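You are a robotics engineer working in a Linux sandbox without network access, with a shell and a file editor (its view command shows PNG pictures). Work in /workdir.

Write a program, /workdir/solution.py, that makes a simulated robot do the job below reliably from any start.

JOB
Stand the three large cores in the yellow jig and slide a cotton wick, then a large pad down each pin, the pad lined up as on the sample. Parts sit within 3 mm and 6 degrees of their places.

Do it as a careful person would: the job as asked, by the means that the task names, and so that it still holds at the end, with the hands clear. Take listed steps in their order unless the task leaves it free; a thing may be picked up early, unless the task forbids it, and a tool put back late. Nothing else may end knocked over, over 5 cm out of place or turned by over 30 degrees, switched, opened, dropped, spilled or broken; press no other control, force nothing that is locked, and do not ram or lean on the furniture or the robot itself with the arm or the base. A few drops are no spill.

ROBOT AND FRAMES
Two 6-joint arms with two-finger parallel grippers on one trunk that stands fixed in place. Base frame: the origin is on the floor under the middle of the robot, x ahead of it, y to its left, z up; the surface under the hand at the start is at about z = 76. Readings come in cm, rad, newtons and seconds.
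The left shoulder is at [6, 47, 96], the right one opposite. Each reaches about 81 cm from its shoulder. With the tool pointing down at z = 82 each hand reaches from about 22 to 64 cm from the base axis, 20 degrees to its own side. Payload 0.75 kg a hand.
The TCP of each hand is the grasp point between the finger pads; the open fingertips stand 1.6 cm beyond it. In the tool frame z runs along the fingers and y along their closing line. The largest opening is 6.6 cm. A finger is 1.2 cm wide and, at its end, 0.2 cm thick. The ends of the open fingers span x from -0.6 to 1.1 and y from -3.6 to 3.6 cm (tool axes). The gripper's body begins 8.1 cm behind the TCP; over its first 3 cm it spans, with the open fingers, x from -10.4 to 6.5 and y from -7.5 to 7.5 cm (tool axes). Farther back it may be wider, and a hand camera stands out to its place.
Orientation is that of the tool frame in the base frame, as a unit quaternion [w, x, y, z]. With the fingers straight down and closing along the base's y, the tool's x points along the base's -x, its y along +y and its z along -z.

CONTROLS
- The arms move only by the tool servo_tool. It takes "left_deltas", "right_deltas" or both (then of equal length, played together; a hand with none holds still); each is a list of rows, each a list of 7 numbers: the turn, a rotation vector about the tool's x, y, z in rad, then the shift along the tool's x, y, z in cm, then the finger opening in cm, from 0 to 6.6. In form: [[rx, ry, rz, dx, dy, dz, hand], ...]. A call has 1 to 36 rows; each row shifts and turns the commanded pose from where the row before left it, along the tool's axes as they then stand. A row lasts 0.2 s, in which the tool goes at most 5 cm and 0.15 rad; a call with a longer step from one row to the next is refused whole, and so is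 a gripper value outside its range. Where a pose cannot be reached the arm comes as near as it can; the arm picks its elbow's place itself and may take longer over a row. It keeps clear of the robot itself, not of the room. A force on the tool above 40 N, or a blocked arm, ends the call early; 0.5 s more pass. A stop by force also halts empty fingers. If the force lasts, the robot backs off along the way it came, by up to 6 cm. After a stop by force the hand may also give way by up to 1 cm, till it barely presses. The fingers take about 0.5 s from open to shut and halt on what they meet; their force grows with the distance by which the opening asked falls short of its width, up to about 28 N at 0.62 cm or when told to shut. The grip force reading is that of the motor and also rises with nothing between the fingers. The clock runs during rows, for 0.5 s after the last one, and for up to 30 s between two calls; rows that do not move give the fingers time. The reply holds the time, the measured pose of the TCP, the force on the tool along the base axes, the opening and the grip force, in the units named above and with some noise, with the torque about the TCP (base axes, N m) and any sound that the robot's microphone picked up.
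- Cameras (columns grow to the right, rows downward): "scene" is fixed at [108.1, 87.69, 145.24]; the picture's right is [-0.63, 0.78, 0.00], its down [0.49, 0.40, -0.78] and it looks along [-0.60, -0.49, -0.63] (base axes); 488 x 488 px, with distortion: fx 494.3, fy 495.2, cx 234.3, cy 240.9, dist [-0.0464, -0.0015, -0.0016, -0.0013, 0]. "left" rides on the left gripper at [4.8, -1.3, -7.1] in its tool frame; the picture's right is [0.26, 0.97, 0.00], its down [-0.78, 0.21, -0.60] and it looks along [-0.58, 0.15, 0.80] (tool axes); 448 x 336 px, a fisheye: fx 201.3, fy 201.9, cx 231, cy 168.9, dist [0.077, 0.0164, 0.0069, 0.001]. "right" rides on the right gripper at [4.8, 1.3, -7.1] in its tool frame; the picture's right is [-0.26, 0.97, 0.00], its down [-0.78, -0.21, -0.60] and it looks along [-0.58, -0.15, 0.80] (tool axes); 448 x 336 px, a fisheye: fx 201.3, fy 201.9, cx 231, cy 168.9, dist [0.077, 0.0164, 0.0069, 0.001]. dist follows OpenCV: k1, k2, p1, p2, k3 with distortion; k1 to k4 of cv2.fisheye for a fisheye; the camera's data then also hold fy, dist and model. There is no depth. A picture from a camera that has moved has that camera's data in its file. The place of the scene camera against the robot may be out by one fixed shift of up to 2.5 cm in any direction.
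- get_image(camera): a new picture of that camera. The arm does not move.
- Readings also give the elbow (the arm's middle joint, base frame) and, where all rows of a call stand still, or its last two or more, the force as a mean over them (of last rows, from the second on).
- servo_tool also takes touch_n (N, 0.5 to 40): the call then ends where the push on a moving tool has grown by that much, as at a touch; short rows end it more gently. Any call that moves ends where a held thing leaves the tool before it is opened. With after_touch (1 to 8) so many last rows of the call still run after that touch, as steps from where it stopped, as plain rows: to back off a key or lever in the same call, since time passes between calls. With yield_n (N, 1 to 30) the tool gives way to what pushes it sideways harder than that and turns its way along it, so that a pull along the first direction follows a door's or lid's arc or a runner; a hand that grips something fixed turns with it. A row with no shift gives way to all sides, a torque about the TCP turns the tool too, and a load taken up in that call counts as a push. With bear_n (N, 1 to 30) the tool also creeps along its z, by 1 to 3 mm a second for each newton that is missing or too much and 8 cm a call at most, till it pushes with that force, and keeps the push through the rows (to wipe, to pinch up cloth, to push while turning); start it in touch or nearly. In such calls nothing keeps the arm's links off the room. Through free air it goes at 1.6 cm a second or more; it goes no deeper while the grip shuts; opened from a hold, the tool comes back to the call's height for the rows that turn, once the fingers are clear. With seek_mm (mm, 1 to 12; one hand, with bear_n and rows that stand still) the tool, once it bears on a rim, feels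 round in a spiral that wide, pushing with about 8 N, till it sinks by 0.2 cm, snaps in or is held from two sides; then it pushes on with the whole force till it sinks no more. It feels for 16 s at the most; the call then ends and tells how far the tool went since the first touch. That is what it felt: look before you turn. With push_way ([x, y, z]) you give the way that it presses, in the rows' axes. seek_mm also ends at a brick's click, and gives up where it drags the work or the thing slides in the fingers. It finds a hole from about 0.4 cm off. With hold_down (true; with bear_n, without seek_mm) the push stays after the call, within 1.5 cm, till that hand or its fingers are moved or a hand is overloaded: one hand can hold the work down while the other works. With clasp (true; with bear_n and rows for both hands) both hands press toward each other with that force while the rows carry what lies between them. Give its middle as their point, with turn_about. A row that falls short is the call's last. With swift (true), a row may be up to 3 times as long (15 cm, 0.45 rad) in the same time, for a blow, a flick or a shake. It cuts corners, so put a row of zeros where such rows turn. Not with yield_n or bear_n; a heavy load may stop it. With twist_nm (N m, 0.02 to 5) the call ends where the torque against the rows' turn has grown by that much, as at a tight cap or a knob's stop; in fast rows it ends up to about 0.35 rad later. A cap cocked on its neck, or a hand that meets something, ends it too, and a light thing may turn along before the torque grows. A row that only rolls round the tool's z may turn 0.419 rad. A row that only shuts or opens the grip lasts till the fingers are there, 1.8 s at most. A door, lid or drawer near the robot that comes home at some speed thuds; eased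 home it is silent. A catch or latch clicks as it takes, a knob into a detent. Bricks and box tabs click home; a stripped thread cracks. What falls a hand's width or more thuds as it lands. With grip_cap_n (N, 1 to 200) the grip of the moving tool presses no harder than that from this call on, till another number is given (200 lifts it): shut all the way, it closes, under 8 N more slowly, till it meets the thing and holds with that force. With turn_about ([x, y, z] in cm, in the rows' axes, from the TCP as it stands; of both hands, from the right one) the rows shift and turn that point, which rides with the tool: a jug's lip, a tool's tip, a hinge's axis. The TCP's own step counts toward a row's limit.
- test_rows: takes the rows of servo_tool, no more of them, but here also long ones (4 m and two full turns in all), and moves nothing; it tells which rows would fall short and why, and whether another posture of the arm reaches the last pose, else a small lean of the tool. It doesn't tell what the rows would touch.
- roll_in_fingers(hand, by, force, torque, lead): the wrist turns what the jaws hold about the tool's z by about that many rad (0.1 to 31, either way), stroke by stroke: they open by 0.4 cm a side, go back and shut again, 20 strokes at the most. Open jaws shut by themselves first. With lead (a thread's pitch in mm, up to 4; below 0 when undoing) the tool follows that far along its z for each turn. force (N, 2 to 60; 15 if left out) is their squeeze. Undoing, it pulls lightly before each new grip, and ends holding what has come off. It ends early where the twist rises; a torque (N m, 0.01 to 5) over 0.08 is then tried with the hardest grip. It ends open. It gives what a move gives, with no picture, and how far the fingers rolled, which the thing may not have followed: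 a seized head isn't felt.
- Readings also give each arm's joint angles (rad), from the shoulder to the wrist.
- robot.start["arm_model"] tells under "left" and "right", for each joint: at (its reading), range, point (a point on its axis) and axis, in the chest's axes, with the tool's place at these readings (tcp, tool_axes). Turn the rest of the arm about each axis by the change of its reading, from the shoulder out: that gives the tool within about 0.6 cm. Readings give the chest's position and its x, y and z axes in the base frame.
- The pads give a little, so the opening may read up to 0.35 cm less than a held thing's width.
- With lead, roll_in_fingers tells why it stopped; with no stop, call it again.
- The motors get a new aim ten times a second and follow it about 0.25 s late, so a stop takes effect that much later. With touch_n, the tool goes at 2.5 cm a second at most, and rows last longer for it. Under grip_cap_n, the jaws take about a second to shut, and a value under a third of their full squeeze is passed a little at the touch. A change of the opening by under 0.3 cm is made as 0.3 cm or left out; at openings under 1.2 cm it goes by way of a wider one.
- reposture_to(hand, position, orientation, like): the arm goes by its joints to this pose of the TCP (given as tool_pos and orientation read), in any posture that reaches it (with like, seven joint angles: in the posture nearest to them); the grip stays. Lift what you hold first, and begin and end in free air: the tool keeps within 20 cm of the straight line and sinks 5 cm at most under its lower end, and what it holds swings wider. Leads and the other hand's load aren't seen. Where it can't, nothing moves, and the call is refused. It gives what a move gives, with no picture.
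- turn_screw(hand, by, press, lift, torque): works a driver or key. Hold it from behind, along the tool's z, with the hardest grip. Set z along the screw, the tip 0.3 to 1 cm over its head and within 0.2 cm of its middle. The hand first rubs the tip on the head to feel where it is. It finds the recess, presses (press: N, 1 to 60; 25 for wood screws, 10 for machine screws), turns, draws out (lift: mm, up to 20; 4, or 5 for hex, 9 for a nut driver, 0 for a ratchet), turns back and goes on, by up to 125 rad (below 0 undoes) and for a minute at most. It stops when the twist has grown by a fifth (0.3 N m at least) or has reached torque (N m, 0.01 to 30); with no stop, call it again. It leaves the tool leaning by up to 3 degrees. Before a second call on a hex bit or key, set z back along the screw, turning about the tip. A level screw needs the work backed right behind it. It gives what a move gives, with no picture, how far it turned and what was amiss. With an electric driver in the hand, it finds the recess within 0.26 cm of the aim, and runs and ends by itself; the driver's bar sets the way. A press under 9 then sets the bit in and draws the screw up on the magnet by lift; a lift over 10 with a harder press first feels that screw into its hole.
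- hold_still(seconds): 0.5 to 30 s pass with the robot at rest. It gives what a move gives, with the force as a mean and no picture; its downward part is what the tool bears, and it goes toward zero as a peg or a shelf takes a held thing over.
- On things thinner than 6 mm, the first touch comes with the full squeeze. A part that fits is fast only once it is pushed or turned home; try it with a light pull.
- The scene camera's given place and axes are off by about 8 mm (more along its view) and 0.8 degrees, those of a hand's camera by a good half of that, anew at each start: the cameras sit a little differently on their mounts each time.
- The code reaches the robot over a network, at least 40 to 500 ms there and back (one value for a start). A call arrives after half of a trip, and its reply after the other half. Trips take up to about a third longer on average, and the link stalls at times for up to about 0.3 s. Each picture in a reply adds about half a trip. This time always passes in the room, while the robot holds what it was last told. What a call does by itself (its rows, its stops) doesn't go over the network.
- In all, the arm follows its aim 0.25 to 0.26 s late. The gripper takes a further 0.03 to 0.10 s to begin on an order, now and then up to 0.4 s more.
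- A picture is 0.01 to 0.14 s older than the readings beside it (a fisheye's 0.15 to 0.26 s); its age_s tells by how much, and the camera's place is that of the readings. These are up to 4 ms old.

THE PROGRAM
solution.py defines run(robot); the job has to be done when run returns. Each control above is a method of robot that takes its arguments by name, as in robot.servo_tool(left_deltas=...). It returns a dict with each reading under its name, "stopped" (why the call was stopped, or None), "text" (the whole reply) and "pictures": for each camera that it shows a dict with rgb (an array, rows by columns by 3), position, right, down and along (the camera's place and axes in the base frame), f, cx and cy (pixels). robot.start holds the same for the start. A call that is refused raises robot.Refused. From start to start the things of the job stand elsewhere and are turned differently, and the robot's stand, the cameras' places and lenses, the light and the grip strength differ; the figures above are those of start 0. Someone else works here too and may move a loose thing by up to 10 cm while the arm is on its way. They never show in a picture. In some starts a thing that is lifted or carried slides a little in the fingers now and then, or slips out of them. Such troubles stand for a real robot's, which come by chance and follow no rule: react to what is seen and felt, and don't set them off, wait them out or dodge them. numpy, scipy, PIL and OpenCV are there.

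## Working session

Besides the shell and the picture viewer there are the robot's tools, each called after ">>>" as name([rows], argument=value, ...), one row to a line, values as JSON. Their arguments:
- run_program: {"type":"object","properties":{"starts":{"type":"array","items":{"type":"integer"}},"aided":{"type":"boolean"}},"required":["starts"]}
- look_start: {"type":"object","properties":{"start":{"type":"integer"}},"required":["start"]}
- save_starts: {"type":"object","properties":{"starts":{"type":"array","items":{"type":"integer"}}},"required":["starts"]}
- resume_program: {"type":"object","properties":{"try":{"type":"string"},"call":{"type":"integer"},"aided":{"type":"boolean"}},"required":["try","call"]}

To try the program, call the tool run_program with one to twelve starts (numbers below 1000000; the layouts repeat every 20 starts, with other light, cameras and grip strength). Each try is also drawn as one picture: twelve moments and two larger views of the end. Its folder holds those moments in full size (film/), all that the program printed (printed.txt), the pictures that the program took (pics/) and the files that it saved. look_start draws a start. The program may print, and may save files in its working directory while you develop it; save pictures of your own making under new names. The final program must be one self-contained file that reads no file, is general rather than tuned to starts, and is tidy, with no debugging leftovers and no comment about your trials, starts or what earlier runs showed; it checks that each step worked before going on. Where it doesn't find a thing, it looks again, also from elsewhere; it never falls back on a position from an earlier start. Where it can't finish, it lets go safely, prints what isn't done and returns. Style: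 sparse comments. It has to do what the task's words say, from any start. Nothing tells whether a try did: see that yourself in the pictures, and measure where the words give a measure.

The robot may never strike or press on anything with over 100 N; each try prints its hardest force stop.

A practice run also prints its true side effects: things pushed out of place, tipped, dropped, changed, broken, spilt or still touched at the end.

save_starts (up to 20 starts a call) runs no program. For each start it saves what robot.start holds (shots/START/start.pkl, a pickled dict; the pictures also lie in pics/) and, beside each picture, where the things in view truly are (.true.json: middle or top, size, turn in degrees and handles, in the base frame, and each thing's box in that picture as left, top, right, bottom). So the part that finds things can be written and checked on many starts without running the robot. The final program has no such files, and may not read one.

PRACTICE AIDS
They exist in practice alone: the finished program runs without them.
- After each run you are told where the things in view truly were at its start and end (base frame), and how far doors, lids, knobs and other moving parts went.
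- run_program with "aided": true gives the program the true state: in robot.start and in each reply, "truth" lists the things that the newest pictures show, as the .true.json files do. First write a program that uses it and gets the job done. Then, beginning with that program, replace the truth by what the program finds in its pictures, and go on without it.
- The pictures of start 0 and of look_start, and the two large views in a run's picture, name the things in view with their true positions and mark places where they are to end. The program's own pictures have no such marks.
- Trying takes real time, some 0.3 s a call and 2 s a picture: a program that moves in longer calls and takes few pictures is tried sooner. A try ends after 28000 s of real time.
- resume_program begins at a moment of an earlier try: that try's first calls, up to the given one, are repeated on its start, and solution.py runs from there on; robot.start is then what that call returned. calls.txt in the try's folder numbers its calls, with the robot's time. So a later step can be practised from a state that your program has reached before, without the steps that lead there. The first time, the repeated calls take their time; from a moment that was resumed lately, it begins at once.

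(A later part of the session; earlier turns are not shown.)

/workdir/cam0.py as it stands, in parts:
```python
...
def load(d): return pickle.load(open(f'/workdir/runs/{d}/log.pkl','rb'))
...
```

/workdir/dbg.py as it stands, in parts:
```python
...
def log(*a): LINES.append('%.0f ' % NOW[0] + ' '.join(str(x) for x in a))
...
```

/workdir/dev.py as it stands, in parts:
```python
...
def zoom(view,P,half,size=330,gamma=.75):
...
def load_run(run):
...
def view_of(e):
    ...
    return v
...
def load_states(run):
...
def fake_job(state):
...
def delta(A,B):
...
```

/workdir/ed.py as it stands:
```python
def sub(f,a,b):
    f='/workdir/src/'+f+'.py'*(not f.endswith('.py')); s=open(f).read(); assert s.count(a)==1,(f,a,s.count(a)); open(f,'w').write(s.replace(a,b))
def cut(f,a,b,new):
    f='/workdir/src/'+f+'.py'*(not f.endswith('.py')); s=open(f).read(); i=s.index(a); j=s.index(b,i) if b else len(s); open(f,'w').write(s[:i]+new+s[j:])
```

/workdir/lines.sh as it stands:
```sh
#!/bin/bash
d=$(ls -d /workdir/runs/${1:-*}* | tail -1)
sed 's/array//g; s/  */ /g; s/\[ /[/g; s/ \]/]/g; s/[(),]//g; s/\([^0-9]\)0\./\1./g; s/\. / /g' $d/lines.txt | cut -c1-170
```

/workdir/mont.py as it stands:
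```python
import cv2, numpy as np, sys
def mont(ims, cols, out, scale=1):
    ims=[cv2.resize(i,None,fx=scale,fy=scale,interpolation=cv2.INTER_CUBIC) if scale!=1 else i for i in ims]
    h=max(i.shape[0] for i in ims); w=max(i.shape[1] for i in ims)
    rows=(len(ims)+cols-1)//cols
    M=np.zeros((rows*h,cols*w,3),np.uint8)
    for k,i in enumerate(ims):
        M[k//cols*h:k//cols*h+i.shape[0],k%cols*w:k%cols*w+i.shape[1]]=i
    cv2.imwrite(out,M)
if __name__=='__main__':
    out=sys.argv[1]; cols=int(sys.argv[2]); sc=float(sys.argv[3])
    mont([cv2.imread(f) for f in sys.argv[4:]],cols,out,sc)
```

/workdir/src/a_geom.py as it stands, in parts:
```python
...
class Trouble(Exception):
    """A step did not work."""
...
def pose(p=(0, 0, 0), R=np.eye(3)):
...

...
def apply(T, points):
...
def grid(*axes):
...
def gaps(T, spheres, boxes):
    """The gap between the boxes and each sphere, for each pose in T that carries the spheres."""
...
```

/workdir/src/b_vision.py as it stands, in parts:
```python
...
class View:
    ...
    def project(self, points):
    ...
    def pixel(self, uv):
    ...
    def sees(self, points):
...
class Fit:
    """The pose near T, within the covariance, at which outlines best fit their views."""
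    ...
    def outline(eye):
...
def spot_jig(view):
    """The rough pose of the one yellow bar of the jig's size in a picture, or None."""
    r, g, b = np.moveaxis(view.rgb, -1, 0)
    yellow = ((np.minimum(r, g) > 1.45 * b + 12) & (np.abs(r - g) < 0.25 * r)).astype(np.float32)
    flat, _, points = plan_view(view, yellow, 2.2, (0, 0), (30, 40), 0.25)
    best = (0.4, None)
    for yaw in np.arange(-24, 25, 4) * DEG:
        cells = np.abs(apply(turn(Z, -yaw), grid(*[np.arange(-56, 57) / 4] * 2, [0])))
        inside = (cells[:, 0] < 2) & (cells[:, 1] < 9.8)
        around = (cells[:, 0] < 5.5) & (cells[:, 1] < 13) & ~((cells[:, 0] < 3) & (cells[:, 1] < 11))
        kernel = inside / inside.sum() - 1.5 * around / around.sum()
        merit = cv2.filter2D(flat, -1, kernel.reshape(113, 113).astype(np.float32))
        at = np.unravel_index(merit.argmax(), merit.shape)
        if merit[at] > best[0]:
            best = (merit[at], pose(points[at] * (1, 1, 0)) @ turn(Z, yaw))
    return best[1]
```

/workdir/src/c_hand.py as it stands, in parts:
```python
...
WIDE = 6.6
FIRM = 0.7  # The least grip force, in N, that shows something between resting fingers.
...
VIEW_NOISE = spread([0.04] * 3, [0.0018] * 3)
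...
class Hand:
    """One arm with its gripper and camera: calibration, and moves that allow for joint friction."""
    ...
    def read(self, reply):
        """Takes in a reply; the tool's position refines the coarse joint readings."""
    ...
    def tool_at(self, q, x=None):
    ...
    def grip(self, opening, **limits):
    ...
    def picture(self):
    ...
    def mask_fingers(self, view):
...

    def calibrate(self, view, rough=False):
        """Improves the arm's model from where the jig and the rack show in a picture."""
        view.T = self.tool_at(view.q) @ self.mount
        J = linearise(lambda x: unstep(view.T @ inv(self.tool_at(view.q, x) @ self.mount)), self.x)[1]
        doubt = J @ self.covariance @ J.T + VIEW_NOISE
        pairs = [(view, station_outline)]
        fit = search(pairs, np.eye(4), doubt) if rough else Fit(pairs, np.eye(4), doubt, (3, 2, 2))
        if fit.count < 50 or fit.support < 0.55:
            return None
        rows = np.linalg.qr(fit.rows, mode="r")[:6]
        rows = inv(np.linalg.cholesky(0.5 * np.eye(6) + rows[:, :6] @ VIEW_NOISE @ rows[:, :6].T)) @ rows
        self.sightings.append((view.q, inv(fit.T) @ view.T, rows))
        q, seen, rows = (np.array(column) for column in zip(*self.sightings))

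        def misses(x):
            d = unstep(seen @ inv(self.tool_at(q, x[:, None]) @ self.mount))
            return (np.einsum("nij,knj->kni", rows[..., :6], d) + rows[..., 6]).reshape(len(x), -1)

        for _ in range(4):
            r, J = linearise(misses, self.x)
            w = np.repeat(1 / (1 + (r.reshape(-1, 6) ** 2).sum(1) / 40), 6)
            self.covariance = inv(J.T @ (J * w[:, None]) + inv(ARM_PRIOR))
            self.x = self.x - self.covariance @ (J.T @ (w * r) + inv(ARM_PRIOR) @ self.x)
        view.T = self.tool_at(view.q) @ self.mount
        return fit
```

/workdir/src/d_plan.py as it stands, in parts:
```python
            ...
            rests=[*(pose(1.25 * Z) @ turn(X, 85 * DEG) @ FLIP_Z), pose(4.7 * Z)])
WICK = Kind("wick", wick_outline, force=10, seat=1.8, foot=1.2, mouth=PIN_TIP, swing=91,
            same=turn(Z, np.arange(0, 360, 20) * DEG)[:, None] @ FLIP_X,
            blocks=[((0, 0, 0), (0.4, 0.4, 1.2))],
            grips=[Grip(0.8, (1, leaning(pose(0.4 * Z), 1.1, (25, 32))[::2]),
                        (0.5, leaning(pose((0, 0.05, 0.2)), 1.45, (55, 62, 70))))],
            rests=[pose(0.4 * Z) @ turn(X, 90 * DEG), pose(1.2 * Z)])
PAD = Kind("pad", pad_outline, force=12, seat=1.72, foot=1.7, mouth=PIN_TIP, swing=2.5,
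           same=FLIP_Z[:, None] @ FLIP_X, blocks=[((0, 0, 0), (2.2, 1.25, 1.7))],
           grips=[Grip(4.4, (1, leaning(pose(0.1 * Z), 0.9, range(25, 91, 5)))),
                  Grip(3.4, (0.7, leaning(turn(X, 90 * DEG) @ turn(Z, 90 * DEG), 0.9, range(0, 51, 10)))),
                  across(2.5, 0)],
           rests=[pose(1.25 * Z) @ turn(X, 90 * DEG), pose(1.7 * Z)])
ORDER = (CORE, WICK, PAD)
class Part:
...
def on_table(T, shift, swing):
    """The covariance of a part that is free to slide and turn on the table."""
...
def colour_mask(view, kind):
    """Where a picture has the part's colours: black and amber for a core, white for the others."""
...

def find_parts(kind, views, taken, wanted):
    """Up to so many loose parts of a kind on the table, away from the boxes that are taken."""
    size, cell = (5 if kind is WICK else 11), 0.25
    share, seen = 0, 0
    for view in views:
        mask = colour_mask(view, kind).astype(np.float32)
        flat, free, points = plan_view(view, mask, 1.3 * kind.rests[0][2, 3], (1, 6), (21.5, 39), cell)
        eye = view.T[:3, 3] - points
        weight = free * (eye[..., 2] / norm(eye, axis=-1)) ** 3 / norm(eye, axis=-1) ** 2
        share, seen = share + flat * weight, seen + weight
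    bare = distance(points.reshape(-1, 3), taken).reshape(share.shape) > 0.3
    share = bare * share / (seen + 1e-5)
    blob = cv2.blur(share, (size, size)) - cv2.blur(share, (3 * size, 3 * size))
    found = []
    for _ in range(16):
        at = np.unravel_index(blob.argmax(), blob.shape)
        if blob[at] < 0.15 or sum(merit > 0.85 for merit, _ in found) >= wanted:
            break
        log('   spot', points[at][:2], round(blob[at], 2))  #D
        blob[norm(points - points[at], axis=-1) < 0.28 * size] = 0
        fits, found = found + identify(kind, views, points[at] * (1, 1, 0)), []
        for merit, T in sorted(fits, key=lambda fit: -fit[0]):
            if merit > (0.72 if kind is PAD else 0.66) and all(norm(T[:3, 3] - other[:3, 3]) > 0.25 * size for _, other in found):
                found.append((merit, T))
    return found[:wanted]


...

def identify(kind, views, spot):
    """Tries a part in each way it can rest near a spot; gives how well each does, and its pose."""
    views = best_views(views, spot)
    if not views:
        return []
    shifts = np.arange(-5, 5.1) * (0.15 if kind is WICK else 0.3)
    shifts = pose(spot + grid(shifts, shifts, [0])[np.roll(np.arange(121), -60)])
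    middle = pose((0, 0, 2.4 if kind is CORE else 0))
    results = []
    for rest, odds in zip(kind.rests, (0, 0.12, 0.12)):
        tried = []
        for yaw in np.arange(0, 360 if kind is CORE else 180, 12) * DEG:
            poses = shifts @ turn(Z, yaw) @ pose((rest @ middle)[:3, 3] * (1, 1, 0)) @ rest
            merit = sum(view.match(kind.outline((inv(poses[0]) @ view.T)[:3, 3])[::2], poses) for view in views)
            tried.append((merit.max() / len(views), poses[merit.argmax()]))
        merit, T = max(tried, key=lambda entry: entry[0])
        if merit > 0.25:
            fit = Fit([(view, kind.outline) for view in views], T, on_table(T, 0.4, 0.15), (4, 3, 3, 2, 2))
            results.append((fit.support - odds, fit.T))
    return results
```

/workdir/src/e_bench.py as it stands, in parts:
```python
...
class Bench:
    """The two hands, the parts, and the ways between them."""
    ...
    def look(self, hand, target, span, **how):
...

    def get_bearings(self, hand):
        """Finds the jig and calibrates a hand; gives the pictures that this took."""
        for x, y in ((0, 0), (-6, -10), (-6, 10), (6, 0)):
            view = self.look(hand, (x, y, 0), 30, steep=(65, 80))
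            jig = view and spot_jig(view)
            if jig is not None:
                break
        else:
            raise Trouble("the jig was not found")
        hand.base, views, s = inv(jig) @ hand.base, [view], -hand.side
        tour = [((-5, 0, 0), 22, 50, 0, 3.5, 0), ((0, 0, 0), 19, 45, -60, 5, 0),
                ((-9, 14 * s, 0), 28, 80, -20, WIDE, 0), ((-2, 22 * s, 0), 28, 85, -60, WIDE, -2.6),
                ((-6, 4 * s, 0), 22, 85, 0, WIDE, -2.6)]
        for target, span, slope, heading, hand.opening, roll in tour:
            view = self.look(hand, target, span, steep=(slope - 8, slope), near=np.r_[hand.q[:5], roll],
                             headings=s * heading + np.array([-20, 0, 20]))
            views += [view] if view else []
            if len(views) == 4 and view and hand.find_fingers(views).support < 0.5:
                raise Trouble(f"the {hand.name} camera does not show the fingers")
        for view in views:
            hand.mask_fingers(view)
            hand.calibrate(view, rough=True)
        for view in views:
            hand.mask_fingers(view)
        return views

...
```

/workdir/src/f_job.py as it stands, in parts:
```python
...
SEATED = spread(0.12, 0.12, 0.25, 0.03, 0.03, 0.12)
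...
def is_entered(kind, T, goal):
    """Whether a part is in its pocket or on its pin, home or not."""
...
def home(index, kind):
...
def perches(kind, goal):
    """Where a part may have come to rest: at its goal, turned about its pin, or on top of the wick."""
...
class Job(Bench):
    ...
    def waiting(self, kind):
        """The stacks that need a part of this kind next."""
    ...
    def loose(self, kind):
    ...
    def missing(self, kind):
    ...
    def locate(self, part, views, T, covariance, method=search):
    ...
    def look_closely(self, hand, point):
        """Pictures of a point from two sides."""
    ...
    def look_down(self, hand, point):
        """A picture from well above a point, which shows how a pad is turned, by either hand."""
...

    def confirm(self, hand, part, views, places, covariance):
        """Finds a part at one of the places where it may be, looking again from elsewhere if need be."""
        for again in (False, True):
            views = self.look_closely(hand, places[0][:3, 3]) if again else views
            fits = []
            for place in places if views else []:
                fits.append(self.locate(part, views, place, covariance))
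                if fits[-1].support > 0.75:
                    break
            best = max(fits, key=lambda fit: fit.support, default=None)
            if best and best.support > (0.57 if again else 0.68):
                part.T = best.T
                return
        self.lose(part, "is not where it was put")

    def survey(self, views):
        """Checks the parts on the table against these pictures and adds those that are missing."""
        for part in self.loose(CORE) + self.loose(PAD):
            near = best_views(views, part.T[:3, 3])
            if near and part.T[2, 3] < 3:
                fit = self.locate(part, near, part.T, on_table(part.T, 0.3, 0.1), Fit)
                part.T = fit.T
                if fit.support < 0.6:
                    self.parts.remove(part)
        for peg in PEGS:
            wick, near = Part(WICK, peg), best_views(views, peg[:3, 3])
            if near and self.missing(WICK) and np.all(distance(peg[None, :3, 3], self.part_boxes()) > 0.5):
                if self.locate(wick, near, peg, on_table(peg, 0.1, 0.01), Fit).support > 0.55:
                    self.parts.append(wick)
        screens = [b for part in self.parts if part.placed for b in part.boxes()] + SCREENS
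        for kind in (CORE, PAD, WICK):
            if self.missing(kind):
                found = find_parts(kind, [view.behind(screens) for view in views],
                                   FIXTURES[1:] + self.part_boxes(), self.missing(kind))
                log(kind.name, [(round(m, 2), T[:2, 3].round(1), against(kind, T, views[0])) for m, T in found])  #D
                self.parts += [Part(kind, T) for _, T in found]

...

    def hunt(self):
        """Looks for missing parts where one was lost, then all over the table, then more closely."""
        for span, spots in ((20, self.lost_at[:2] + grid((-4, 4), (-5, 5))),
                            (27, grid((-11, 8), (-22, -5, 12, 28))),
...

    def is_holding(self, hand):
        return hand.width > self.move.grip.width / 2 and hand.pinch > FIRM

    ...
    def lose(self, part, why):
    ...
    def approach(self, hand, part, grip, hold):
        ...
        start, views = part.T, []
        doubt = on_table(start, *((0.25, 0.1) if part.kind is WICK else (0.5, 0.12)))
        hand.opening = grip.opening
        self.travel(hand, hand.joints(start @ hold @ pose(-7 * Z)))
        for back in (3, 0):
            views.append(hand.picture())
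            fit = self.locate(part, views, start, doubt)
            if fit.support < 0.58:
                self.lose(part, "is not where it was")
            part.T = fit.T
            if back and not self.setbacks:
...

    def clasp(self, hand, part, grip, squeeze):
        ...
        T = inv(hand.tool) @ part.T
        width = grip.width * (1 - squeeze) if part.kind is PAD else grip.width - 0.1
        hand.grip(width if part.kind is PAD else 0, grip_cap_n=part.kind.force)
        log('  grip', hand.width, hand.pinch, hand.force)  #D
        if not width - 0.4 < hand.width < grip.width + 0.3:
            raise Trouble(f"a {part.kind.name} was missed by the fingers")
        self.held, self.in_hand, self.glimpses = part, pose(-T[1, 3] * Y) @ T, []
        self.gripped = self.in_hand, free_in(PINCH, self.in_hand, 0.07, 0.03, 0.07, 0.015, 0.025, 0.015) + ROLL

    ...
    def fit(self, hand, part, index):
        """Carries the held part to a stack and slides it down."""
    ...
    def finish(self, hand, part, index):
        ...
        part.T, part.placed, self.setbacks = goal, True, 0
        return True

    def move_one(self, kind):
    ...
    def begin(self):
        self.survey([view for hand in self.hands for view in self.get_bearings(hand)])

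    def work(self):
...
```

```bash
cd /workdir; export OMP_NUM_THREADS=1; ./lines.sh 018_start9 | awk '$1>340 && $1<366' | cut -c1-160; cat > t6.py <<'E'
exec(open('dev.py').read())
A=load_run('018_start9'); L=[e for e in A if e['k']=='pic']
S=load_states('018_start9'); O=S[min(S)]['origin']
for e in A:
    if e['k']=='read' and 352<e['reply']['time_s']<369:
        r=e['reply']; h=e['hand']; print(r['time_s'],r[h+'_tool_pos'],r[h+'_force'],r[h+'_gripper_width'],r[h+'_finger_force'],[(t['centre'],t.get('tilt')) for t in r.get('truth') or [] if 'wick' in t['name']])
ims=[]
for n in (51,52,53):
    v=view_of(L[n]); ims.append(zoom(v,apply(v.tool,[[.3,0,1.2]])[0],2.5,450)[0])
mont(ims,3,'o.png')
E
python3 t6.py
```

```text
341 dipped [.02 .04 -1.04 -.1 .1 .2] [-4.5 5.9 -1.2]
343 down -.15 [.04 -.05 .12 -.2  .1] [-2.8 2.8 .4] 4.34 26.9
347 locate core [49] sup 1.00 n 67 moved [-.02 -.05 .17 .1 .3 -.4] true [.02 -.05 -.22] 0 0 0
347 misfit [.06 .17 .35 .41]
347 CHECKPOINT 148 cpu 70
347 MOVE wick left [-10.5 -8.1] .8 25d .0 
356 locate wick [50] sup .88 n 50 moved [.09  .03 .4 .4 -.1] true [-.08 -  -.03] 0 1 -90
356 locate pad [50] sup .40 n 8 moved [- .12 -.02 .1 -.1 -1.3] true [.08 -.11 -.04] 90 88 2
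356 locate pad [50] sup .91 n 45 moved [.05 .07 -.01 -.6 .7 -.7] true [-.02 -.12 -.12] 90 90 -1
359 locate wick [50 51] sup .85 n 100 moved [.09 .02 .07 .3 .3 -.2] true [-.08 -.02 -.07] 0 0 -90
362 settle [-.06 -.01 -.04 - .01 .]
362 locate wick [50 51 52] sup .85 n 150 moved [-.01 .02 .03 -.3 .2 -.1] true [-.07 -.04 -.1] 0 1 -90
365 grip .5 11.0 [-1.9 5.7 11.2]
355.6 [36.98, -1.99, 85.97] [2.6, -3.4, -1.9] 2.14 0.0 [([38.0, 2.1, 77.8], 0), ([38.0, -1.5, 77.8], 0), ([38.0, -5.1, 77.8], 0)]
358.6 [37.89, -3.53, 82.54] [-1.0, 1.3, -2.3] 2.14 0.1 [([38.0, 2.1, 77.8], 0), ([38.0, -1.5, 77.8], 0), ([38.0, -5.1, 77.8], 0)]
361.9 [38.17, -4.79, 79.66] [1.2, -1.5, -2.0] 2.14 0.0 [([38.0, 2.1, 77.8], 0), ([38.0, -1.5, 77.8], 0), ([38.0, -5.1, 77.8], 0)]
365.2 [38.15, -4.88, 79.98] [-1.9, 5.7, 11.2] 0.5 11.0 [([38.0, 2.1, 77.8], 0), ([38.0, -1.5, 77.8], 0), ([37.8, -5.2, 77.9], 17)]
368.1 [38.14, -5.14, 83.77] [2.8, -3.9, -1.5] 0.5 11.3 [([38.0, 2.1, 77.8], 0), ([38.0, -1.5, 77.8], 0), ([37.9, -5.5, 81.6], 17)]
```

View /workdir/o.png

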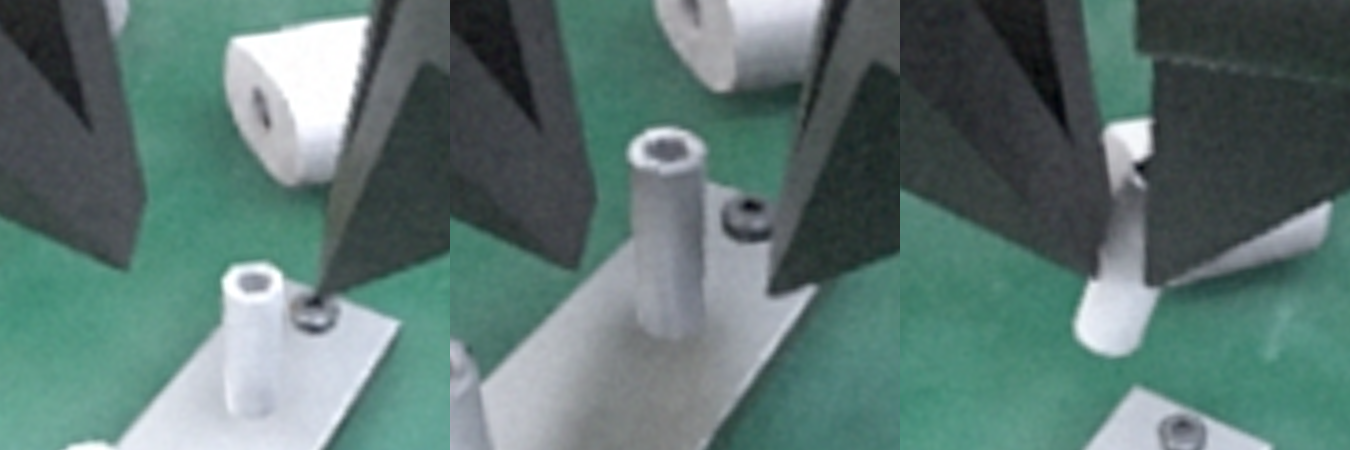

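```bash
cd /workdir; export OMP_NUM_THREADS=1; cat > e1.py <<'E'
exec(open('ed.py').read())
# (a) jig colour and second hand's start
sub('b_vision','''    yellow = ((np.minimum(r, g) > 1.45 * b + 12) & (np.abs(r - g) < 0.25 * r)).astype(np.float32)
''','''    yellow = ((np.minimum(r, g) > 1.2 * b + 15) & (np.abs(r - g) < 0.25 * r)).astype(np.float32)
''')
sub('e_bench','''        for x, y in ((0, 0), (-6, -10), (-6, 10), (6, 0)):
''','''        for x, y in ((0, 0), (-6, -10), (-6, 10), (6, 0), (6, 14), (6, -14), (-12, 0)):
''')
sub('f_job','''        self.survey([view for hand in self.hands for view in self.get_bearings(hand)])
''','''        left, right = self.hands
        views = self.get_bearings(left)
        right.base = left.base
        self.survey(views + self.get_bearings(right))
''')
# (d) false finds
sub('d_plan','''def find_parts(kind, views, taken, wanted):''','''def shows(view, kind, T):
    """Whether a picture has a part's place near enough, nearly whole, and in the part's colour."""
    eye = (inv(T) @ view.T)[:3, 3]
    centre, half = kind.blocks[0]
    heart = view.project(apply(T, centre + grid(*[(-0.5, 0, 0.5)] * 3) * half))
    return (norm(eye) < (25 if kind is WICK else 42) and colour_mask(view, kind)[view.pixel(heart)].mean() > 0.6
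            and view.sees(apply(T, kind.outline(eye)[:, :3])).mean() > 0.6)


def find_parts(kind, views, taken, wanted):''')
sub('d_plan','''        fits, found = found + identify(kind, views, points[at] * (1, 1, 0)), []
        for merit, T in sorted(fits, key=lambda fit: -fit[0]):
            if merit > (0.72 if kind is PAD else 0.66) and all(norm(T[:3, 3] - other[:3, 3]) > 0.25 * size for _, other in found):
                found.append((merit, T))
''','''        fits, found = found + identify(kind, views, points[at] * (1, 1, 0), taken), []
        for merit, T in sorted(fits, key=lambda fit: -fit[0]):
            if all(norm(T[:3, 3] - other[:3, 3]) > 0.25 * size for _, other in found):
                found.append((merit, T))
''')
sub('d_plan','''def identify(kind, views, spot):
    """Tries a part in each way it can rest near a spot; gives how well each does, and its pose."""''','''def identify(kind, views, spot, taken):
    """Tries a part in each way it can rest near a spot; gives the merit and pose of those that fit."""''')
sub('d_plan','''            results.append((fit.support - odds, fit.T))
''','''            if (fit.support - odds > (0.72 if kind is PAD else 0.66) and any(shows(view, kind, fit.T) for view in views)
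                    and gaps(fit.T, kind.spheres, taken).min() > -0.8):
                results.append((fit.support - odds, fit.T))
''')
E
python3 e1.py; cat > t6.py <<'E'
exec(open('dev.py').read())
for d in sorted(glob.glob('runs/01[5678]*')):
    run=os.path.basename(d)
    try: L=[e for e in load_run(run) if e['k']=='pic']
    except: continue
    s=''
    for e in L[:12]:
        j=spot_jig(view_of(e)); s+=' |'+(e['hand'][0]+('-' if j is None else '%.0f %.0f %.0f'%(*j[:2,3],np.degrees(np.arctan2(j[1,0],j[0,0])))))
    print(run[4:],s,flush=True)
E
python3 t6.py
```

```text
start10  |l1 -4 0 |l-2 2 4 |l-1 0 0 |l-2 1 0 |l10 6 12 |l-1 2 -4 |r-0 -2 0 |r-0 -1 -4 |r1 -1 4 |r2 -2 0 |r1 -2 0 |r1 -1 8
start15  |l6 8 -4 |l-1 1 4 |l-1 0 4 |l-2 2 8 |l-2 1 0 |l-1 1 0 |r6 9 -4 |r6 6 -8 |r5 9 -8 |r6 8 -4 |r-1 0 4 |r-1 -0 -4
start3  |l0 -2 -4 |l-0 1 4 |l0 1 4 |l-1 1 4 |l-0 1 4 |l0 1 0 |r0 -2 0 |r-0 0 -4 |r0 0 0 |r0 -0 0 |r- |r0 0 0
start10  |l1 -4 0 |l-2 2 4 |l-1 0 -4 |l-2 1 0 |l10 6 12 |l-1 2 -4 |r-0 -2 0 |r0 -1 -4 |r1 -1 4 |r2 -2 0 |r1 -2 0 |r1 -1 8
start15  |l6 8 -4 |l-1 1 4 |l-1 0 4 |l-2 2 8 |l-2 1 0 |l-1 1 0 |r6 9 -4 |r6 6 -8 |r5 9 -8 |r6 6 -4 |r-1 0 4 |r0 0 -8
start0  |l4 -2 4 |l-1 2 8 |l0 -0 8 |l-0 2 4 |l12 6 4 |l-0 3 -4 |r6 -2 -4 |r-1 1 0 |r0 2 -4 |r1 1 -4 |r1 0 0 |r0 0 0
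start1  |l-0 -1 0 |l-0 1 4 |l1 1 4 |l0 2 4 |l1 1 0 |l0 2 -4 |r0 -1 0 |r-2 -3 -4 |r-0 -1 0 |r-1 -2 -4 |r12 0 -12 |r-0 -1 0
start2  |l-5 -12 0 |l- |l1 -0 -4 |l-1 -2 -4 |l10 5 -12 |l0 0 -8 |r-5 -12 0 |r- |r1 3 -4 |r1 1 0 |r13 0 -12 |r0 0 0
start4  |l0 -2 0 |l0 0 4 |l1 0 0 |l-0 1 0 |l- |l0 0 -4 |r0 -1 0 |r0 -1 0 |r1 -1 0 |r-1 0 -4 |r-1 0 0 |r-1 -0 0
start5  |l-4 8 -4 |l-0 2 8 |l-0 0 0 |l9 6 16 |l10 6 12 |l-0 -0 0 |r-4 6 0 |r-2 4 -4 |r-1 3 -4 |r-1 4 4 |r11 7 -8 |r-1 2 8
start6  |l-4 -2 0 |l0 0 4 |l0 -0 0 |l-2 0 0 |l10 4 -4 |l-0 1 -4 |r-4 -0 0 |r-1 0 -4 |r-1 2 -4 |r-1 1 -4 |r12 0 -4 |r-1 0 -4
start11  |l2 2 4 |l0 1 20 |l-1 -6 -4 |l1 -2 -4 |l13 4 20 |l-0 -2 -4 |r-1 1 0 |r2 1 -4 |r2 1 0 |r2 0 -4 |r13 4 8 |r2 0 0
start13  |l-4 2 0 |l-0 -0 8 |l-0 -2 4 |l1 -1 4 |l0 -2 0 |l-0 0 -4 |r-4 3 0 |r-0 -0 -4 |r-0 1 4 |r-1 1 0 |r11 0 -4 |r-0 -0 4
start15  |l6 8 -4 |l-1 1 4 |l-1 0 4 |l-2 2 8 |l-2 2 0 |l-1 1 0 |r6 9 -4 |r6 6 -8 |r5 9 -4 |r6 7 -4
start17  |l6 2 -4 |l-1 -0 8 |l-1 -1 4 |l-2 -1 4 |l-1 0 4 |l-1 0 4 |r6 4 -4 |r- |r9 4 -8 |r2 4 -4 |r2 -0 -4 |r-1 -0 4
start7  |l0 -6 0 |l0 -0 4 |l1 -1 4 |l0 0 -4 |l12 4 -4 |l0 2 -12 |r1 -6 0 |r-1 -1 -4 |r-1 0 0 |r-2 -1 0 |r10 0 -4 |r-0 -1 0
start9  |l-0 2 4 |l-2 2 8 |l0 0 4 |l0 1 4 |l13 4 -4 |l0 4 -4 |r1 4 0 |r-0 4 4 |r-1 2 -4 |r-1 2 4 |r- |r-1 2 0
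```

```bash
cd /workdir; export OMP_NUM_THREADS=1; cat > t6.py <<'E'
exec(open('dev.py').read())
class R: start=pickle.load(open('/workdir/shots/0/start.pkl','rb'))
for run in sys.argv[1:]:
    L=[e for e in load_run(run) if e['k']=='pic']; S=load_states(run); job=fake_job(S[min(S)]) if S else None
    s=''
    for k in (0,4,6,10):
        if k>=len(L): continue
        e=L[k]; h=Hand(R,e['hand']); v=view_of(e); h.mask_fingers(v); j=spot_jig(v)
        if j is None: s+=' | -'; continue
        h.base=inv(j)@h.base
        _s=search
        def search(*a):
            global last; last=_s(*a); return last
        f=h.calibrate(v,rough=True); search=_s
        err=''
        if job: g=job.hands[e['hand']=='right']; err=np.round(delta(g.tool_at(v.q)@g.mount,v.T)[:3],1)
        s+=' | %s %.2f %d %s'%('OK' if f else 'no',last.support,last.count,err)
    print(run[4:],s,flush=True)
E
(python3 t6.py 017_start0 017_start1 017_start2 017_start4 017_start5 017_start6 015_start3 > o1.txt 2>&1 &  python3 t6.py 018_start7 018_start9 018_start11 018_start13 018_start15 018_start17 016_start10 > o2.txt 2>&1; wait); cat o1.txt o2.txt | sed 's/  */ /g'
```

```text
start0 | OK 1.00 229 [ 0.2 -0. 0.1] | OK 1.00 82 [ 0.6 -0.3 0.1] | OK 0.96 196 [ 0.6 -0.3 0.1] | OK 0.90 169 [ 0.4 0.1 -0.2]
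start1 | OK 0.99 174 [0.4 0. 0.2] | OK 0.99 145 [ 0.2 -0.1 -0.3] | OK 0.93 208 [-0.1 -0. 0. ] | OK 0.78 100 [-0.5 -0.1 -0.1]
start2 | OK 0.95 105 [0.3 0.1 0.2] | no 0.32 185 [-13. -7.6 0.7] | OK 0.99 111 [ 0. 0.1 -0.1] | OK 0.89 110 [-0.3 -0.1 0.1]
start4 | OK 0.99 183 [0.5 0. 0.2] | - | OK 0.87 206 [0.3 0. 0.1] | OK 0.99 169 [ 0.1 -0.1 -0. ]
start5 | OK 1.00 153 [ 0. -0. -0.] | no 0.32 187 [-7.5 -6.6 -0.4] | OK 0.99 159 [ 0.3 0.2 -0. ] | OK 0.98 64 [-1. -0.1 -1.3]
start6 | OK 0.91 150 [0.1 0. 0.1] | OK 0.91 89 [ 0.6 -0.8 0.5] | OK 0.97 157 [ 0.4 -0.1 -0.2] | OK 0.98 85 [-0.3 -0. 0.1]
start3 | OK 0.99 174 [0.2 0. 0.1] | OK 1.00 145 [-0.1 -0.1 -0. ] | OK 0.91 208 [0.1 0. 0. ] | -
start7 | OK 0.95 201 [ 0.6 -0. 0.1] | OK 0.93 76 [-0.9 0.2 0.1] | OK 0.92 185 [-0. 0. -0.] | OK 0.84 93 [-0.2 -0.1 -0.2]
start9 | OK 0.99 181 [ 0.4 -0. 0.1] | no 0.53 96 [-12.7 -7.9 -0.5] | OK 0.93 223 [0. 0.1 0. ] | -
start11 | OK 0.93 203 [ 0.2 0.2 -0. ] | no 0.42 59 [-5.3 1.2 0. ] | OK 0.90 223 [-0. 0.1 0. ] | OK 0.93 109 [-0.4 0.8 0.7]
start13 | OK 0.99 138 [-0. -0.1 0. ] | OK 0.91 140 [-0.5 -0. -0.2] | OK 0.94 176 [ 0.6 0.1 -0.3] | OK 1.00 87 [-0.3 -0.1 0. ]
start15 | OK 0.97 208 | OK 0.95 104 | OK 0.98 220 
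start17 | OK 1.00 226 [ 0.2 -0.1 0.2] | OK 1.00 95 [-0.6 -0.2 0.2] | OK 0.94 223 [ 0. 0. -0.] | OK 0.80 165 [ 0.1 -0. -0. ]
start10 | OK 0.89 194 [ 0.1 -0. -0. ] | OK 0.82 104 [-0.3 -0. -0.1] | OK 0.88 208 [-0.1 0. 0. ] | OK 0.90 165 [-0.1 0.1 0.1]
```

```bash
cd /workdir; export OMP_NUM_THREADS=1; grep -n "calibrate\|rough" src/*.py | grep -v "rough\[" | cut -c1-140; cat > e1.py <<'E'
exec(open('ed.py').read())
sub('c_hand','def calibrate(self, view, rough=False):','def calibrate(self, view):')
sub('c_hand','''        doubt = J @ self.covariance @ J.T + VIEW_NOISE
        pairs = [(view, station_outline)]
        fit = search(pairs, np.eye(4), doubt) if rough else Fit(pairs, np.eye(4), doubt, (3, 2, 2))
        if fit.count < 50 or fit.support < 0.55:
            return None
''','''        fit = search([(view, station_outline)], np.eye(4), J @ self.covariance @ J.T + VIEW_NOISE)
        if fit.count < 50 or fit.support < 0.65:
            return False
''')
sub('c_hand','''        view.T = self.tool_at(view.q) @ self.mount
        return fit
''','''        return True
''')
sub('c_hand','''"""Improves the arm's model from where the jig and the rack show in a picture."""''','''"""Improves the arm's model from where the jig and the rack show in a picture, if they do."""''')
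cut('e_bench','    def get_bearings(self, hand):','        tour = [','''    def find_jig(self, hand):
        """Looks about until the jig shows, and sets a hand's base by it; gives that picture."""
        for x, y in ((0, 0), (-6, -10), (-6, 10), (6, 0), (6, 14), (6, -14), (-12, 0)):
            view = self.look(hand, (x, y, 0), 30, steep=(65, 80))
            jig = view and spot_jig(view)
            if jig is not None:
                trial = copy.copy(hand)
                trial.base, trial.sightings = inv(jig) @ hand.base, []
                if trial.calibrate(view):
                    hand.base = trial.base
                    return view
        raise Trouble("the jig was not found")

    def get_bearings(self, hand):
        """Calibrates a hand against the jig; gives the pictures that this took."""
        views, s = [self.find_jig(hand)], -hand.side
''')
sub('e_bench','''            hand.calibrate(view, rough=True)
''','''            hand.calibrate(view)
        log('  sightings', len(hand.sightings))  #D
        if len(hand.sightings) < 3:
            raise Trouble(f"the {hand.name} camera does not show the jig well enough")
''')
# (b), (c)
cut('f_job','    def confirm(self, hand, part','    def survey(self','''    def shows_at(self, hand, part, views, places, covariance, least=0.57):
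        """Whether a part is at one of these places; looks again from elsewhere if need be."""
        for again in (False, True):
            views = self.look_closely(hand, places[0][:3, 3]) if again else views
            fits = []
            for place in places if views else []:
                fits.append(self.locate(part, views, place, covariance))
                if fits[-1].support > 0.75:
                    break
            best = max(fits, key=lambda fit: fit.support, default=None)
            if best and best.support > (least if again else least + 0.11):
                part.T = best.T
                return True
        return False

    def confirm(self, hand, part, views, places, covariance):
        if not self.shows_at(hand, part, views, places, covariance):
            self.lose(part, "is not where it was put")

''')
cut('f_job','    def hunt(self):','    def is_holding','''    def search_stacks(self, within):
        """Looks whether a part that was lost is in a pocket or on a pin after all."""
        for kind in ORDER:
            for index in self.waiting(kind):
                part = Part(kind, home(index, kind))
                if (self.move and self.missing(kind) and norm(part.T[:2, 3] - self.lost_at[:2]) < within
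                        and not any(is_entered(kind, other.T, part.T) for other in self.loose(kind))):
                    hand = self.move.hand
                    views = self.look_down(hand, part.T[:3, 3]) if kind is PAD else []
                    if self.shows_at(hand, part, views, perches(kind, part.T), 2 * SEATED, 0.66):
                        self.parts.append(part)

    def hunt(self):
        """Looks for missing parts where one was lost, then all over the table, then more closely."""
        for within, span, spots in ((4, 19, self.lost_at[:2] + grid((-4, 4), (-5, 5))),
                                    (0, 27, grid((-11, 8), (-22, -5, 12, 28))),
                                    (np.inf, 16, grid((-15, -5, 7), range(-26, 35, 12)))):
            self.search_stacks(within)
            if not any(self.missing(kind) for kind in ORDER):
                return
            views = []
            for hand in sorted(self.hands, key=Bench.is_parked):
                hand.opening = WIDE
                views += [self.look(hand, (x, y, 0), span, steep=(60, 75, 88))
                          for x, y in spots if (y < 0) == (hand.side > 0)]
            if any(views):
                self.survey([view for view in views if view])

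''')
sub('f_job','return hand.width > self.move.grip.width / 2 and hand.pinch > FIRM','return hand.width > 0.2 and hand.pinch > FIRM')
sub('f_job','''        doubt = on_table(start, *((0.25, 0.1) if part.kind is WICK else (0.5, 0.12)))
''','''        doubt = on_table(start, *((0.25, 0.1) if part.kind is WICK else (0.5, 0.12)))
        if any(is_entered(part.kind, start, home(index, part.kind)) for index in self.waiting(part.kind)):
            doubt = 2 * SEATED
''')
sub('f_job','''            if fit.support < 0.58:
                self.lose(part, "is not where it was")
''','''            if fit.support < 0.58 and not back:
                views = views[-1:]
                fit = self.locate(part, views, start, doubt)
            if fit.support < 0.55:
                self.lose(part, "is not where it was")
''')
# (f)
sub('f_job','''        width = grip.width * (1 - squeeze) if part.kind is PAD else grip.width - 0.1
        hand.grip(width if part.kind is PAD else 0, grip_cap_n=part.kind.force)
''','''        width = grip.width * (1 - squeeze) if part.kind is PAD else grip.width
        hand.grip(width if part.kind is PAD else 0, grip_cap_n=part.kind.force)
''')
sub('f_job','''        if not width - 0.4 < hand.width < grip.width + 0.3:
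            raise Trouble(f"a {part.kind.name} was missed by the fingers")
''','''        if not max(width - 0.45, 0.75 * width) < hand.width < grip.width + 0.3:
            raise Trouble(f"the fingers did not shut squarely on a {part.kind.name}")
''')
sub('d_plan','wick_outline, force=10,','wick_outline, force=7,')
E
python3 e1.py; cat > t6.py <<'E'
exec(open('dev.py').read())
for d in sorted(glob.glob('runs/01[5678]*')):
    run=os.path.basename(d)
    try: A=load_run(run); S=load_states(run); O=S[min(S)]['origin']
    except: continue
    prev=None; out=[]
    for e in A:
        tr=(e.get('truth') if e['k']=='pic' else e['reply'].get('truth') if e['k']=='read' else None) or []
        t=e['t'] if e['k']=='pic' else e['reply']['time_s'] if e['k']=='read' else 0
        for x in tr:
            if x['name'] in ('large core','large pad','cotton wick') and x['centre'][2]<77.6:
                key=(x['name'][6:],*np.round(np.array(x['centre'][:2])-O[:2]).astype(int).tolist())
                if not any(k[0]==key[0] and abs(k[1]-key[1])+abs(k[2]-key[2])<3 for k,_,_ in out): out.append((key,t,x['yaw']))
    print(run[4:],' '.join('%s(%d,%d,y%d)@%d'%(*k,y,t) for k,t,y in out if k[0]=='core' or t>100))
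E
python3 t6.py; grep -h MOVE runs/017_start[01]/lines.txt | head -12
```

```text
src/a_geom.py:4:of the jig, its y runs along the row of pockets. Each arm is calibrated against the jig with its
src/b_vision.py:301:    """The rough pose of the one yellow bar of the jig's size in a picture, or None."""
src/c_hand.py:95:        """Runs the aim through these poses, a row each; tells why if the robot stopped early."""
src/c_hand.py:116:        """Leads the joints through a list of postures, then slackens them so that they stay."""
src/c_hand.py:134:        """Goes through postures in joint space, easing in and out."""
src/c_hand.py:231:    def calibrate(self, view, rough=False):
src/c_hand.py:237:        fit = search(pairs, np.eye(4), doubt) if rough else Fit(pairs, np.eye(4), doubt, (3, 2, 2))
src/e_bench.py:101:        """Finds the jig and calibrates a hand; gives the pictures that this took."""
src/e_bench.py:121:            hand.calibrate(view, rough=True)
src/e_bench.py:129:        """How comfortably a hand can go through each of these short paths; -inf where it cannot."""
src/e_bench.py:226:        rough = rate(places, False)[0]
src/f_job.py:448:        """Lets go of whatever is held, as low as it can be brought, and parks both hands."""
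start10 core(-2,30,y82)@0 core(-11,21,y70)@0 core(-11,8,y102)@0 core(-7,9,y-180)@239 core(-7,12,y0)@382 core(-16,9,y1)@458 core(-13,9,y-59)@560
start15 core(-12,26,y102)@0 core(-8,19,y85)@0 core(-10,10,y64)@0 core(-10,18,y0)@266
start3 core(-5,31,y83)@0 core(-10,20,y79)@0 core(-8,11,y80)@0 core(-16,9,y0)@215 core(-14,28,y133)@287  wick(-7,9,y-91)@589
start10 core(-2,30,y82)@0 core(-11,21,y70)@0 core(-11,8,y102)@0 pad(-7,6,y-101)@266 pad(-13,6,y-81)@278 pad(4,13,y-162)@314
start15 core(-12,26,y102)@0 core(-8,19,y85)@0 core(-10,10,y64)@0 pad(-16,-9,y80)@265
start0 core(-12,26,y79)@0 core(-9,19,y91)@0 core(-10,10,y95)@0 core(-15,15,y40)@226
start1 core(0,29,y113)@0 core(-12,18,y93)@0 core(-12,10,y89)@0 core(-7,38,y-179)@110 core(-16,9,y0)@206 core(-16,-12,y19)@448 core(-16,12,y0)@543
start2 core(-8,29,y73)@0 core(-12,19,y86)@0 core(-9,11,y99)@0 core(-7,-15,y180)@121 core(-13,15,y20)@214
start4 core(-13,24,y91)@0 core(-9,17,y83)@0 core(-10,5,y79)@0 core(-13,10,y47)@149 core(-13,6,y-60)@212 core(-16,9,y1)@273 core(-16,-15,y0)@387
start5 core(-7,31,y116)@0 core(-12,18,y80)@0 core(-9,10,y76)@0 core(-10,12,y-20)@231 pad(-15,-18,y-1)@708
start6 core(-5,28,y87)@0 core(-13,20,y76)@0 core(-11,9,y84)@0 core(-4,30,y120)@286
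start11 core(-2,31,y87)@0 core(-10,22,y62)@0 core(-14,12,y83)@0 core(-16,9,y0)@228
start13 core(-9,30,y105)@0 core(-14,19,y82)@0 core(-14,10,y99)@0 pad(-16,-15,y-20)@722
start17 core(0,28,y75)@0 core(-13,21,y76)@0 core(-10,11,y73)@0 core(-16,6,y0)@233 core(-4,27,y-60)@329 pad(-16,-6,y80)@659
start7 core(-12,26,y116)@0 core(-14,17,y79)@0 core(-10,8,y95)@0 core(-16,-15,y-160)@190 core(-10,12,y0)@293
start9 core(0,28,y126)@0 core(-8,19,y85)@0 core(-11,4,y99)@0 core(-16,6,y0)@175 core(-10,18,y180)@292  wick(-10,-2,y-26)@478
68 MOVE core left [-10.   10.5] 4.4 75d 6.6 
127 MOVE core left [-8.7 18.7] 4.4 95d [-10.   9.] 
162 MOVE core right [-10.    9.1] 4.4 50t -6.6 
207 MOVE core left [-11.6  25.8] 4.4 95t [-10.   9.] 
239 MOVE core left [-14.8  15.3] 4.4 100d [-10.   9.] 
273 MOVE core right [-10.1   9. ] 4.4 55d 0.0 
326 MOVE wick right [-10.5  -8.1] 0.8 25d -6.6 
408 MOVE wick right [-10.5  -4.5] 0.8 32d 0.1 
459 MOVE wick left [-10.5  -0.9] 0.8 32d 6.6 
510 MOVE pad right [-16.6  -0.3] 4.4 60t -6.5 
569 MOVE pad right [-0.  -6.6] 4.4 35d -6.6 ADJUST
602 MOVE pad left [-18.5   8.8] 4.4 125d 6.6 
```

```bash
cd /workdir; export OMP_NUM_THREADS=1; grep -H -E "TROUBLE|STOP" runs/01[5678]*/lines.txt | grep -v "does not sit" | sed 's/runs.//; s/.lines.txt//; s/the commanded pose.*//' | cut -c1-130 | head -70; grep -H -E "slid" runs/01[78]*/lines.txt | sed 's/runs.//; s/.lines.txt//' | awk '$4>0.8' | cut -c1-120 | head -40
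```

```text
015_start10:225 TROUBLE the core does not go in
015_start10:367 TROUBLE the core does not go in
015_start10:426 TROUBLE no free way for the left arm
015_start10:785 TROUBLE a pad was missed by the fingers
015_start10:816 TROUBLE a pad was missed by the fingers
015_start10:849 TROUBLE a pad was missed by the fingers
015_start10:879 TROUBLE a pad was missed by the fingers
015_start10:910 TROUBLE a pad was missed by the fingers
015_start10:942 TROUBLE a pad was missed by the fingers
015_start10:973 TROUBLE a pad was missed by the fingers
015_start10:1004 TROUBLE a pad was missed by the fingers
015_start10:1033 TROUBLE a pad was missed by the fingers
015_start10:1061 TROUBLE a pad was missed by the fingers
015_start10:1094 TROUBLE a pad was missed by the fingers
015_start10:1126 TROUBLE a pad was missed by the fingers
015_start10:1161 TROUBLE a pad was missed by the fingers
015_start10:1195 TROUBLE a pad was missed by the fingers
015_start10:1228 TROUBLE a pad was missed by the fingers
015_start10:1262 TROUBLE a pad was missed by the fingers
015_start10:1292 TROUBLE a pad was missed by the fingers
015_start10:1325 TROUBLE a pad was missed by the fingers
015_start10:1354 TROUBLE a pad was missed by the fingers
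015_start10:1382 TROUBLE a pad was missed by the fingers
015_start10:1413 TROUBLE a pad was missed by the fingers
015_start10:1444 TROUBLE a pad was missed by the fingers
015_start10:1478 TROUBLE a pad was missed by the fingers
015_start10:1509 TROUBLE a pad was missed by the fingers
015_start10:1537 TROUBLE a pad was missed by the fingers
015_start10:1569 TROUBLE a pad was missed by the fingers
015_start10:1606 TROUBLE a pad was missed by the fingers
015_start10:1638 TROUBLE a pad was missed by the fingers
015_start10:1669 TROUBLE a pad was missed by the fingers
015_start10:1702 TROUBLE a pad was missed by the fingers
015_start10:1737 TROUBLE a pad was missed by the fingers
015_start10:1771 TROUBLE a pad was missed by the fingers
015_start10:1806 TROUBLE a pad was missed by the fingers
015_start15:474 TROUBLE a pad was missed by the fingers
015_start15:519 TROUBLE a pad was missed by the fingers
015_start15:565 TROUBLE a pad was missed by the fingers
015_start15:610 TROUBLE a pad was missed by the fingers
015_start15:656 TROUBLE a pad was missed by the fingers
015_start15:703 TROUBLE a pad was missed by the fingers
015_start15:751 TROUBLE a pad was missed by the fingers
015_start15:796 TROUBLE a pad was missed by the fingers
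015_start15:842 TROUBLE a pad was missed by the fingers
015_start15:893 TROUBLE a pad was missed by the fingers
015_start15:939 TROUBLE a pad was missed by the fingers
015_start15:984 TROUBLE a pad was missed by the fingers
015_start15:1029 TROUBLE a pad was missed by the fingers
015_start15:1075 TROUBLE a pad was missed by the fingers
015_start15:1119 TROUBLE a pad was missed by the fingers
015_start15:1165 TROUBLE a pad was missed by the fingers
015_start15:1209 TROUBLE a pad was missed by the fingers
015_start15:1254 TROUBLE a pad was missed by the fingers
015_start15:1299 TROUBLE a pad was missed by the fingers
015_start15:1345 TROUBLE a pad was missed by the fingers
015_start15:1392 TROUBLE a pad was missed by the fingers
015_start15:1437 TROUBLE a pad was missed by the fingers
015_start15:1484 TROUBLE a pad was missed by the fingers
015_start15:1530 TROUBLE a pad was missed by the fingers
015_start15:1576 TROUBLE a pad was missed by the fingers
015_start15:1622 TROUBLE a pad was missed by the fingers
015_start15:1667 TROUBLE a pad was missed by the fingers
015_start15:1712 TROUBLE a pad was missed by the fingers
015_start15:1760 TROUBLE a pad was missed by the fingers
015_start15:1810 TROUBLE a pad was missed by the fingers
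015_start3:287 TROUBLE a core is not where it was
015_start3:575 TROUBLE out of the left arm's reach
015_start3:788 TROUBLE a pad was missed by the fingers
015_start3:823 TROUBLE a pad was missed by the fingers
017_start1:154     slid sup 0.91 n 56 [ 0.04  0.01 -0.    5.2  -0.1  -7.5 ]
017_start1:443     slid sup 0.81 n 37 [ 0.19 -0.06 -0.23  2.   -0.1   2.4 ]
017_start2:454     slid sup 0.89 n 27 [ 0.01  0.02  0.19 -0.4  -1.2   0.1 ]
017_start2:500     slid sup 0.85 n 26 [ 0.16  0.01 -0.09 -0.    1.3   0.2 ]
017_start2:673     slid sup 0.87 n 45 [-0.01 -0.02  0.08 -2.8   1.2   3.6 ]
017_start2:686     slid sup 0.82 n 68 [-0.01  0.05 -0.02 -1.2  -0.5  -0.9 ]
017_start5:296     slid sup 0.83 n 54 [ 0.04  0.    0.01 -1.4   1.1   1.3 ]
017_start5:438     slid sup 0.92 n 25 [ 0.12 -0.01 -0.17 -0.2   2.8   0.2 ]
017_start5:502     slid sup 0.90 n 59 [-0.    0.02  0.1  -2.1   1.3   1.2 ]
017_start5:725     slid sup 0.86 n 37 [ 0.01 -0.02 -0.19 -2.3  -0.6  -1.4 ]
017_start6:150     slid sup 0.88 n 69 [ 0.15  0.   -0.11  0.2   0.   -0.3 ]
018_start13:298     slid sup 0.91 n 92 [0.01 0.01 0.24 6.4  0.2  4.3 ]
018_start13:385     slid sup 0.89 n 54 [-0.04  0.01  0.06  4.7  -0.2  -5.6 ]
018_start13:524     slid sup 1.00 n 21 [ 0.12 -0.    0.03  0.2  -0.4  -0.1 ]
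018_start13:616     slid sup 0.92 n 37 [ 0.14  0.01 -0.26 -3.5  -2.3  -2.8 ]
018_start17:579     slid sup 0.90 n 42 [ 0.04 -0.    0.15  0.6   3.2   0.4 ]
```

```bash
cd /workdir; export OMP_NUM_THREADS=1; grep -H -E "TROUBLE" runs/01[678]*/lines.txt | grep -v "does not sit" | sed 's/runs.//; s/.lines.txt//; s/the commanded pose.*//' | cut -c1-110 | sort -u -k1,1 | awk -F: '{c[$1]++; if (c[$1]<=4) print}'; ./lines.sh 017_start1 | grep -v settle | awk '$1>88 && $1<112' | cut -c1-150 | head -20;  ./lines.sh 017_start2 | grep -v settle | awk '$1>98 && $1<125' | cut -c1-150 | head
```

```text
016_start10:267 TROUBLE the right arm was stopped on its way
016_start10:314 TROUBLE the left arm was stopped on its way
016_start15:248 TROUBLE the left arm was stopped on its way
017_start0:227 TROUBLE a core is not where it was
017_start0:804 TROUBLE a pad has shifted on its pin
017_start1:1019 TROUBLE a pad cannot be taken hold of to put it right
017_start1:110 TROUBLE a core is not where it was
017_start1:244 TROUBLE the core has left the fingers
017_start1:890 TROUBLE the pad cannot be fitted as it is held
017_start2:875 TROUBLE a pad has shifted on its pin
017_start2:925 TROUBLE a pad has shifted on its pin
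017_start4:123 TROUBLE there is no free way for the left arm
017_start4:229 TROUBLE a core is not where it was
017_start4:337 TROUBLE a core is not where it was
017_start4:370 TROUBLE the core cannot be fitted as it is held
017_start5:193 TROUBLE a core is not where it was
017_start5:246 TROUBLE a core is not where it was
017_start5:707 TROUBLE a pad was missed by the fingers
017_start5:725 TROUBLE the pad cannot be fitted as it is held
017_start6:551 TROUBLE the pad cannot be fitted as it is held
017_start6:620 TROUBLE a pad cannot be taken hold of to put it right
018_start11:524 TROUBLE a pad is not where it was
018_start13:202 TROUBLE a core is not where it was
018_start13:255 TROUBLE a core is not where it was
018_start9:393 TROUBLE the wick has left the fingers
018_start9:557 TROUBLE no way was found to handle a wick
110 locate core [12] sup .00 n 107 moved [ -   - -.] true [-6.69 8.51 -.09] 85 83 68
110 TROUBLE a core is not where it was
100 locate core [12] sup .84 n 88 moved [  - -.9 .7 .] true [-.06 -.07 -.06] 85 86 -1
103 locate core [12 13] sup .86 n 175 moved [.01  .02 -1.4 .7 .] true [-.07 -.07 -.08] 85 86 -1
106 locate core [12 13 14] sup .86 n 261 moved [.01  -.01 -.2 -.1 -.1] true [-.09 -.07 -.07] 85 86 0
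108 grip 4.36 23.1 [.3 .6 .4]
117 track 15 sup .97 n 72 4.36 23.1
117 in hand [.14 -.01 .93] [.02 -.01 -.04 2.1 -.2 .7] [.05 -.15 -.03] 84 85 0
```

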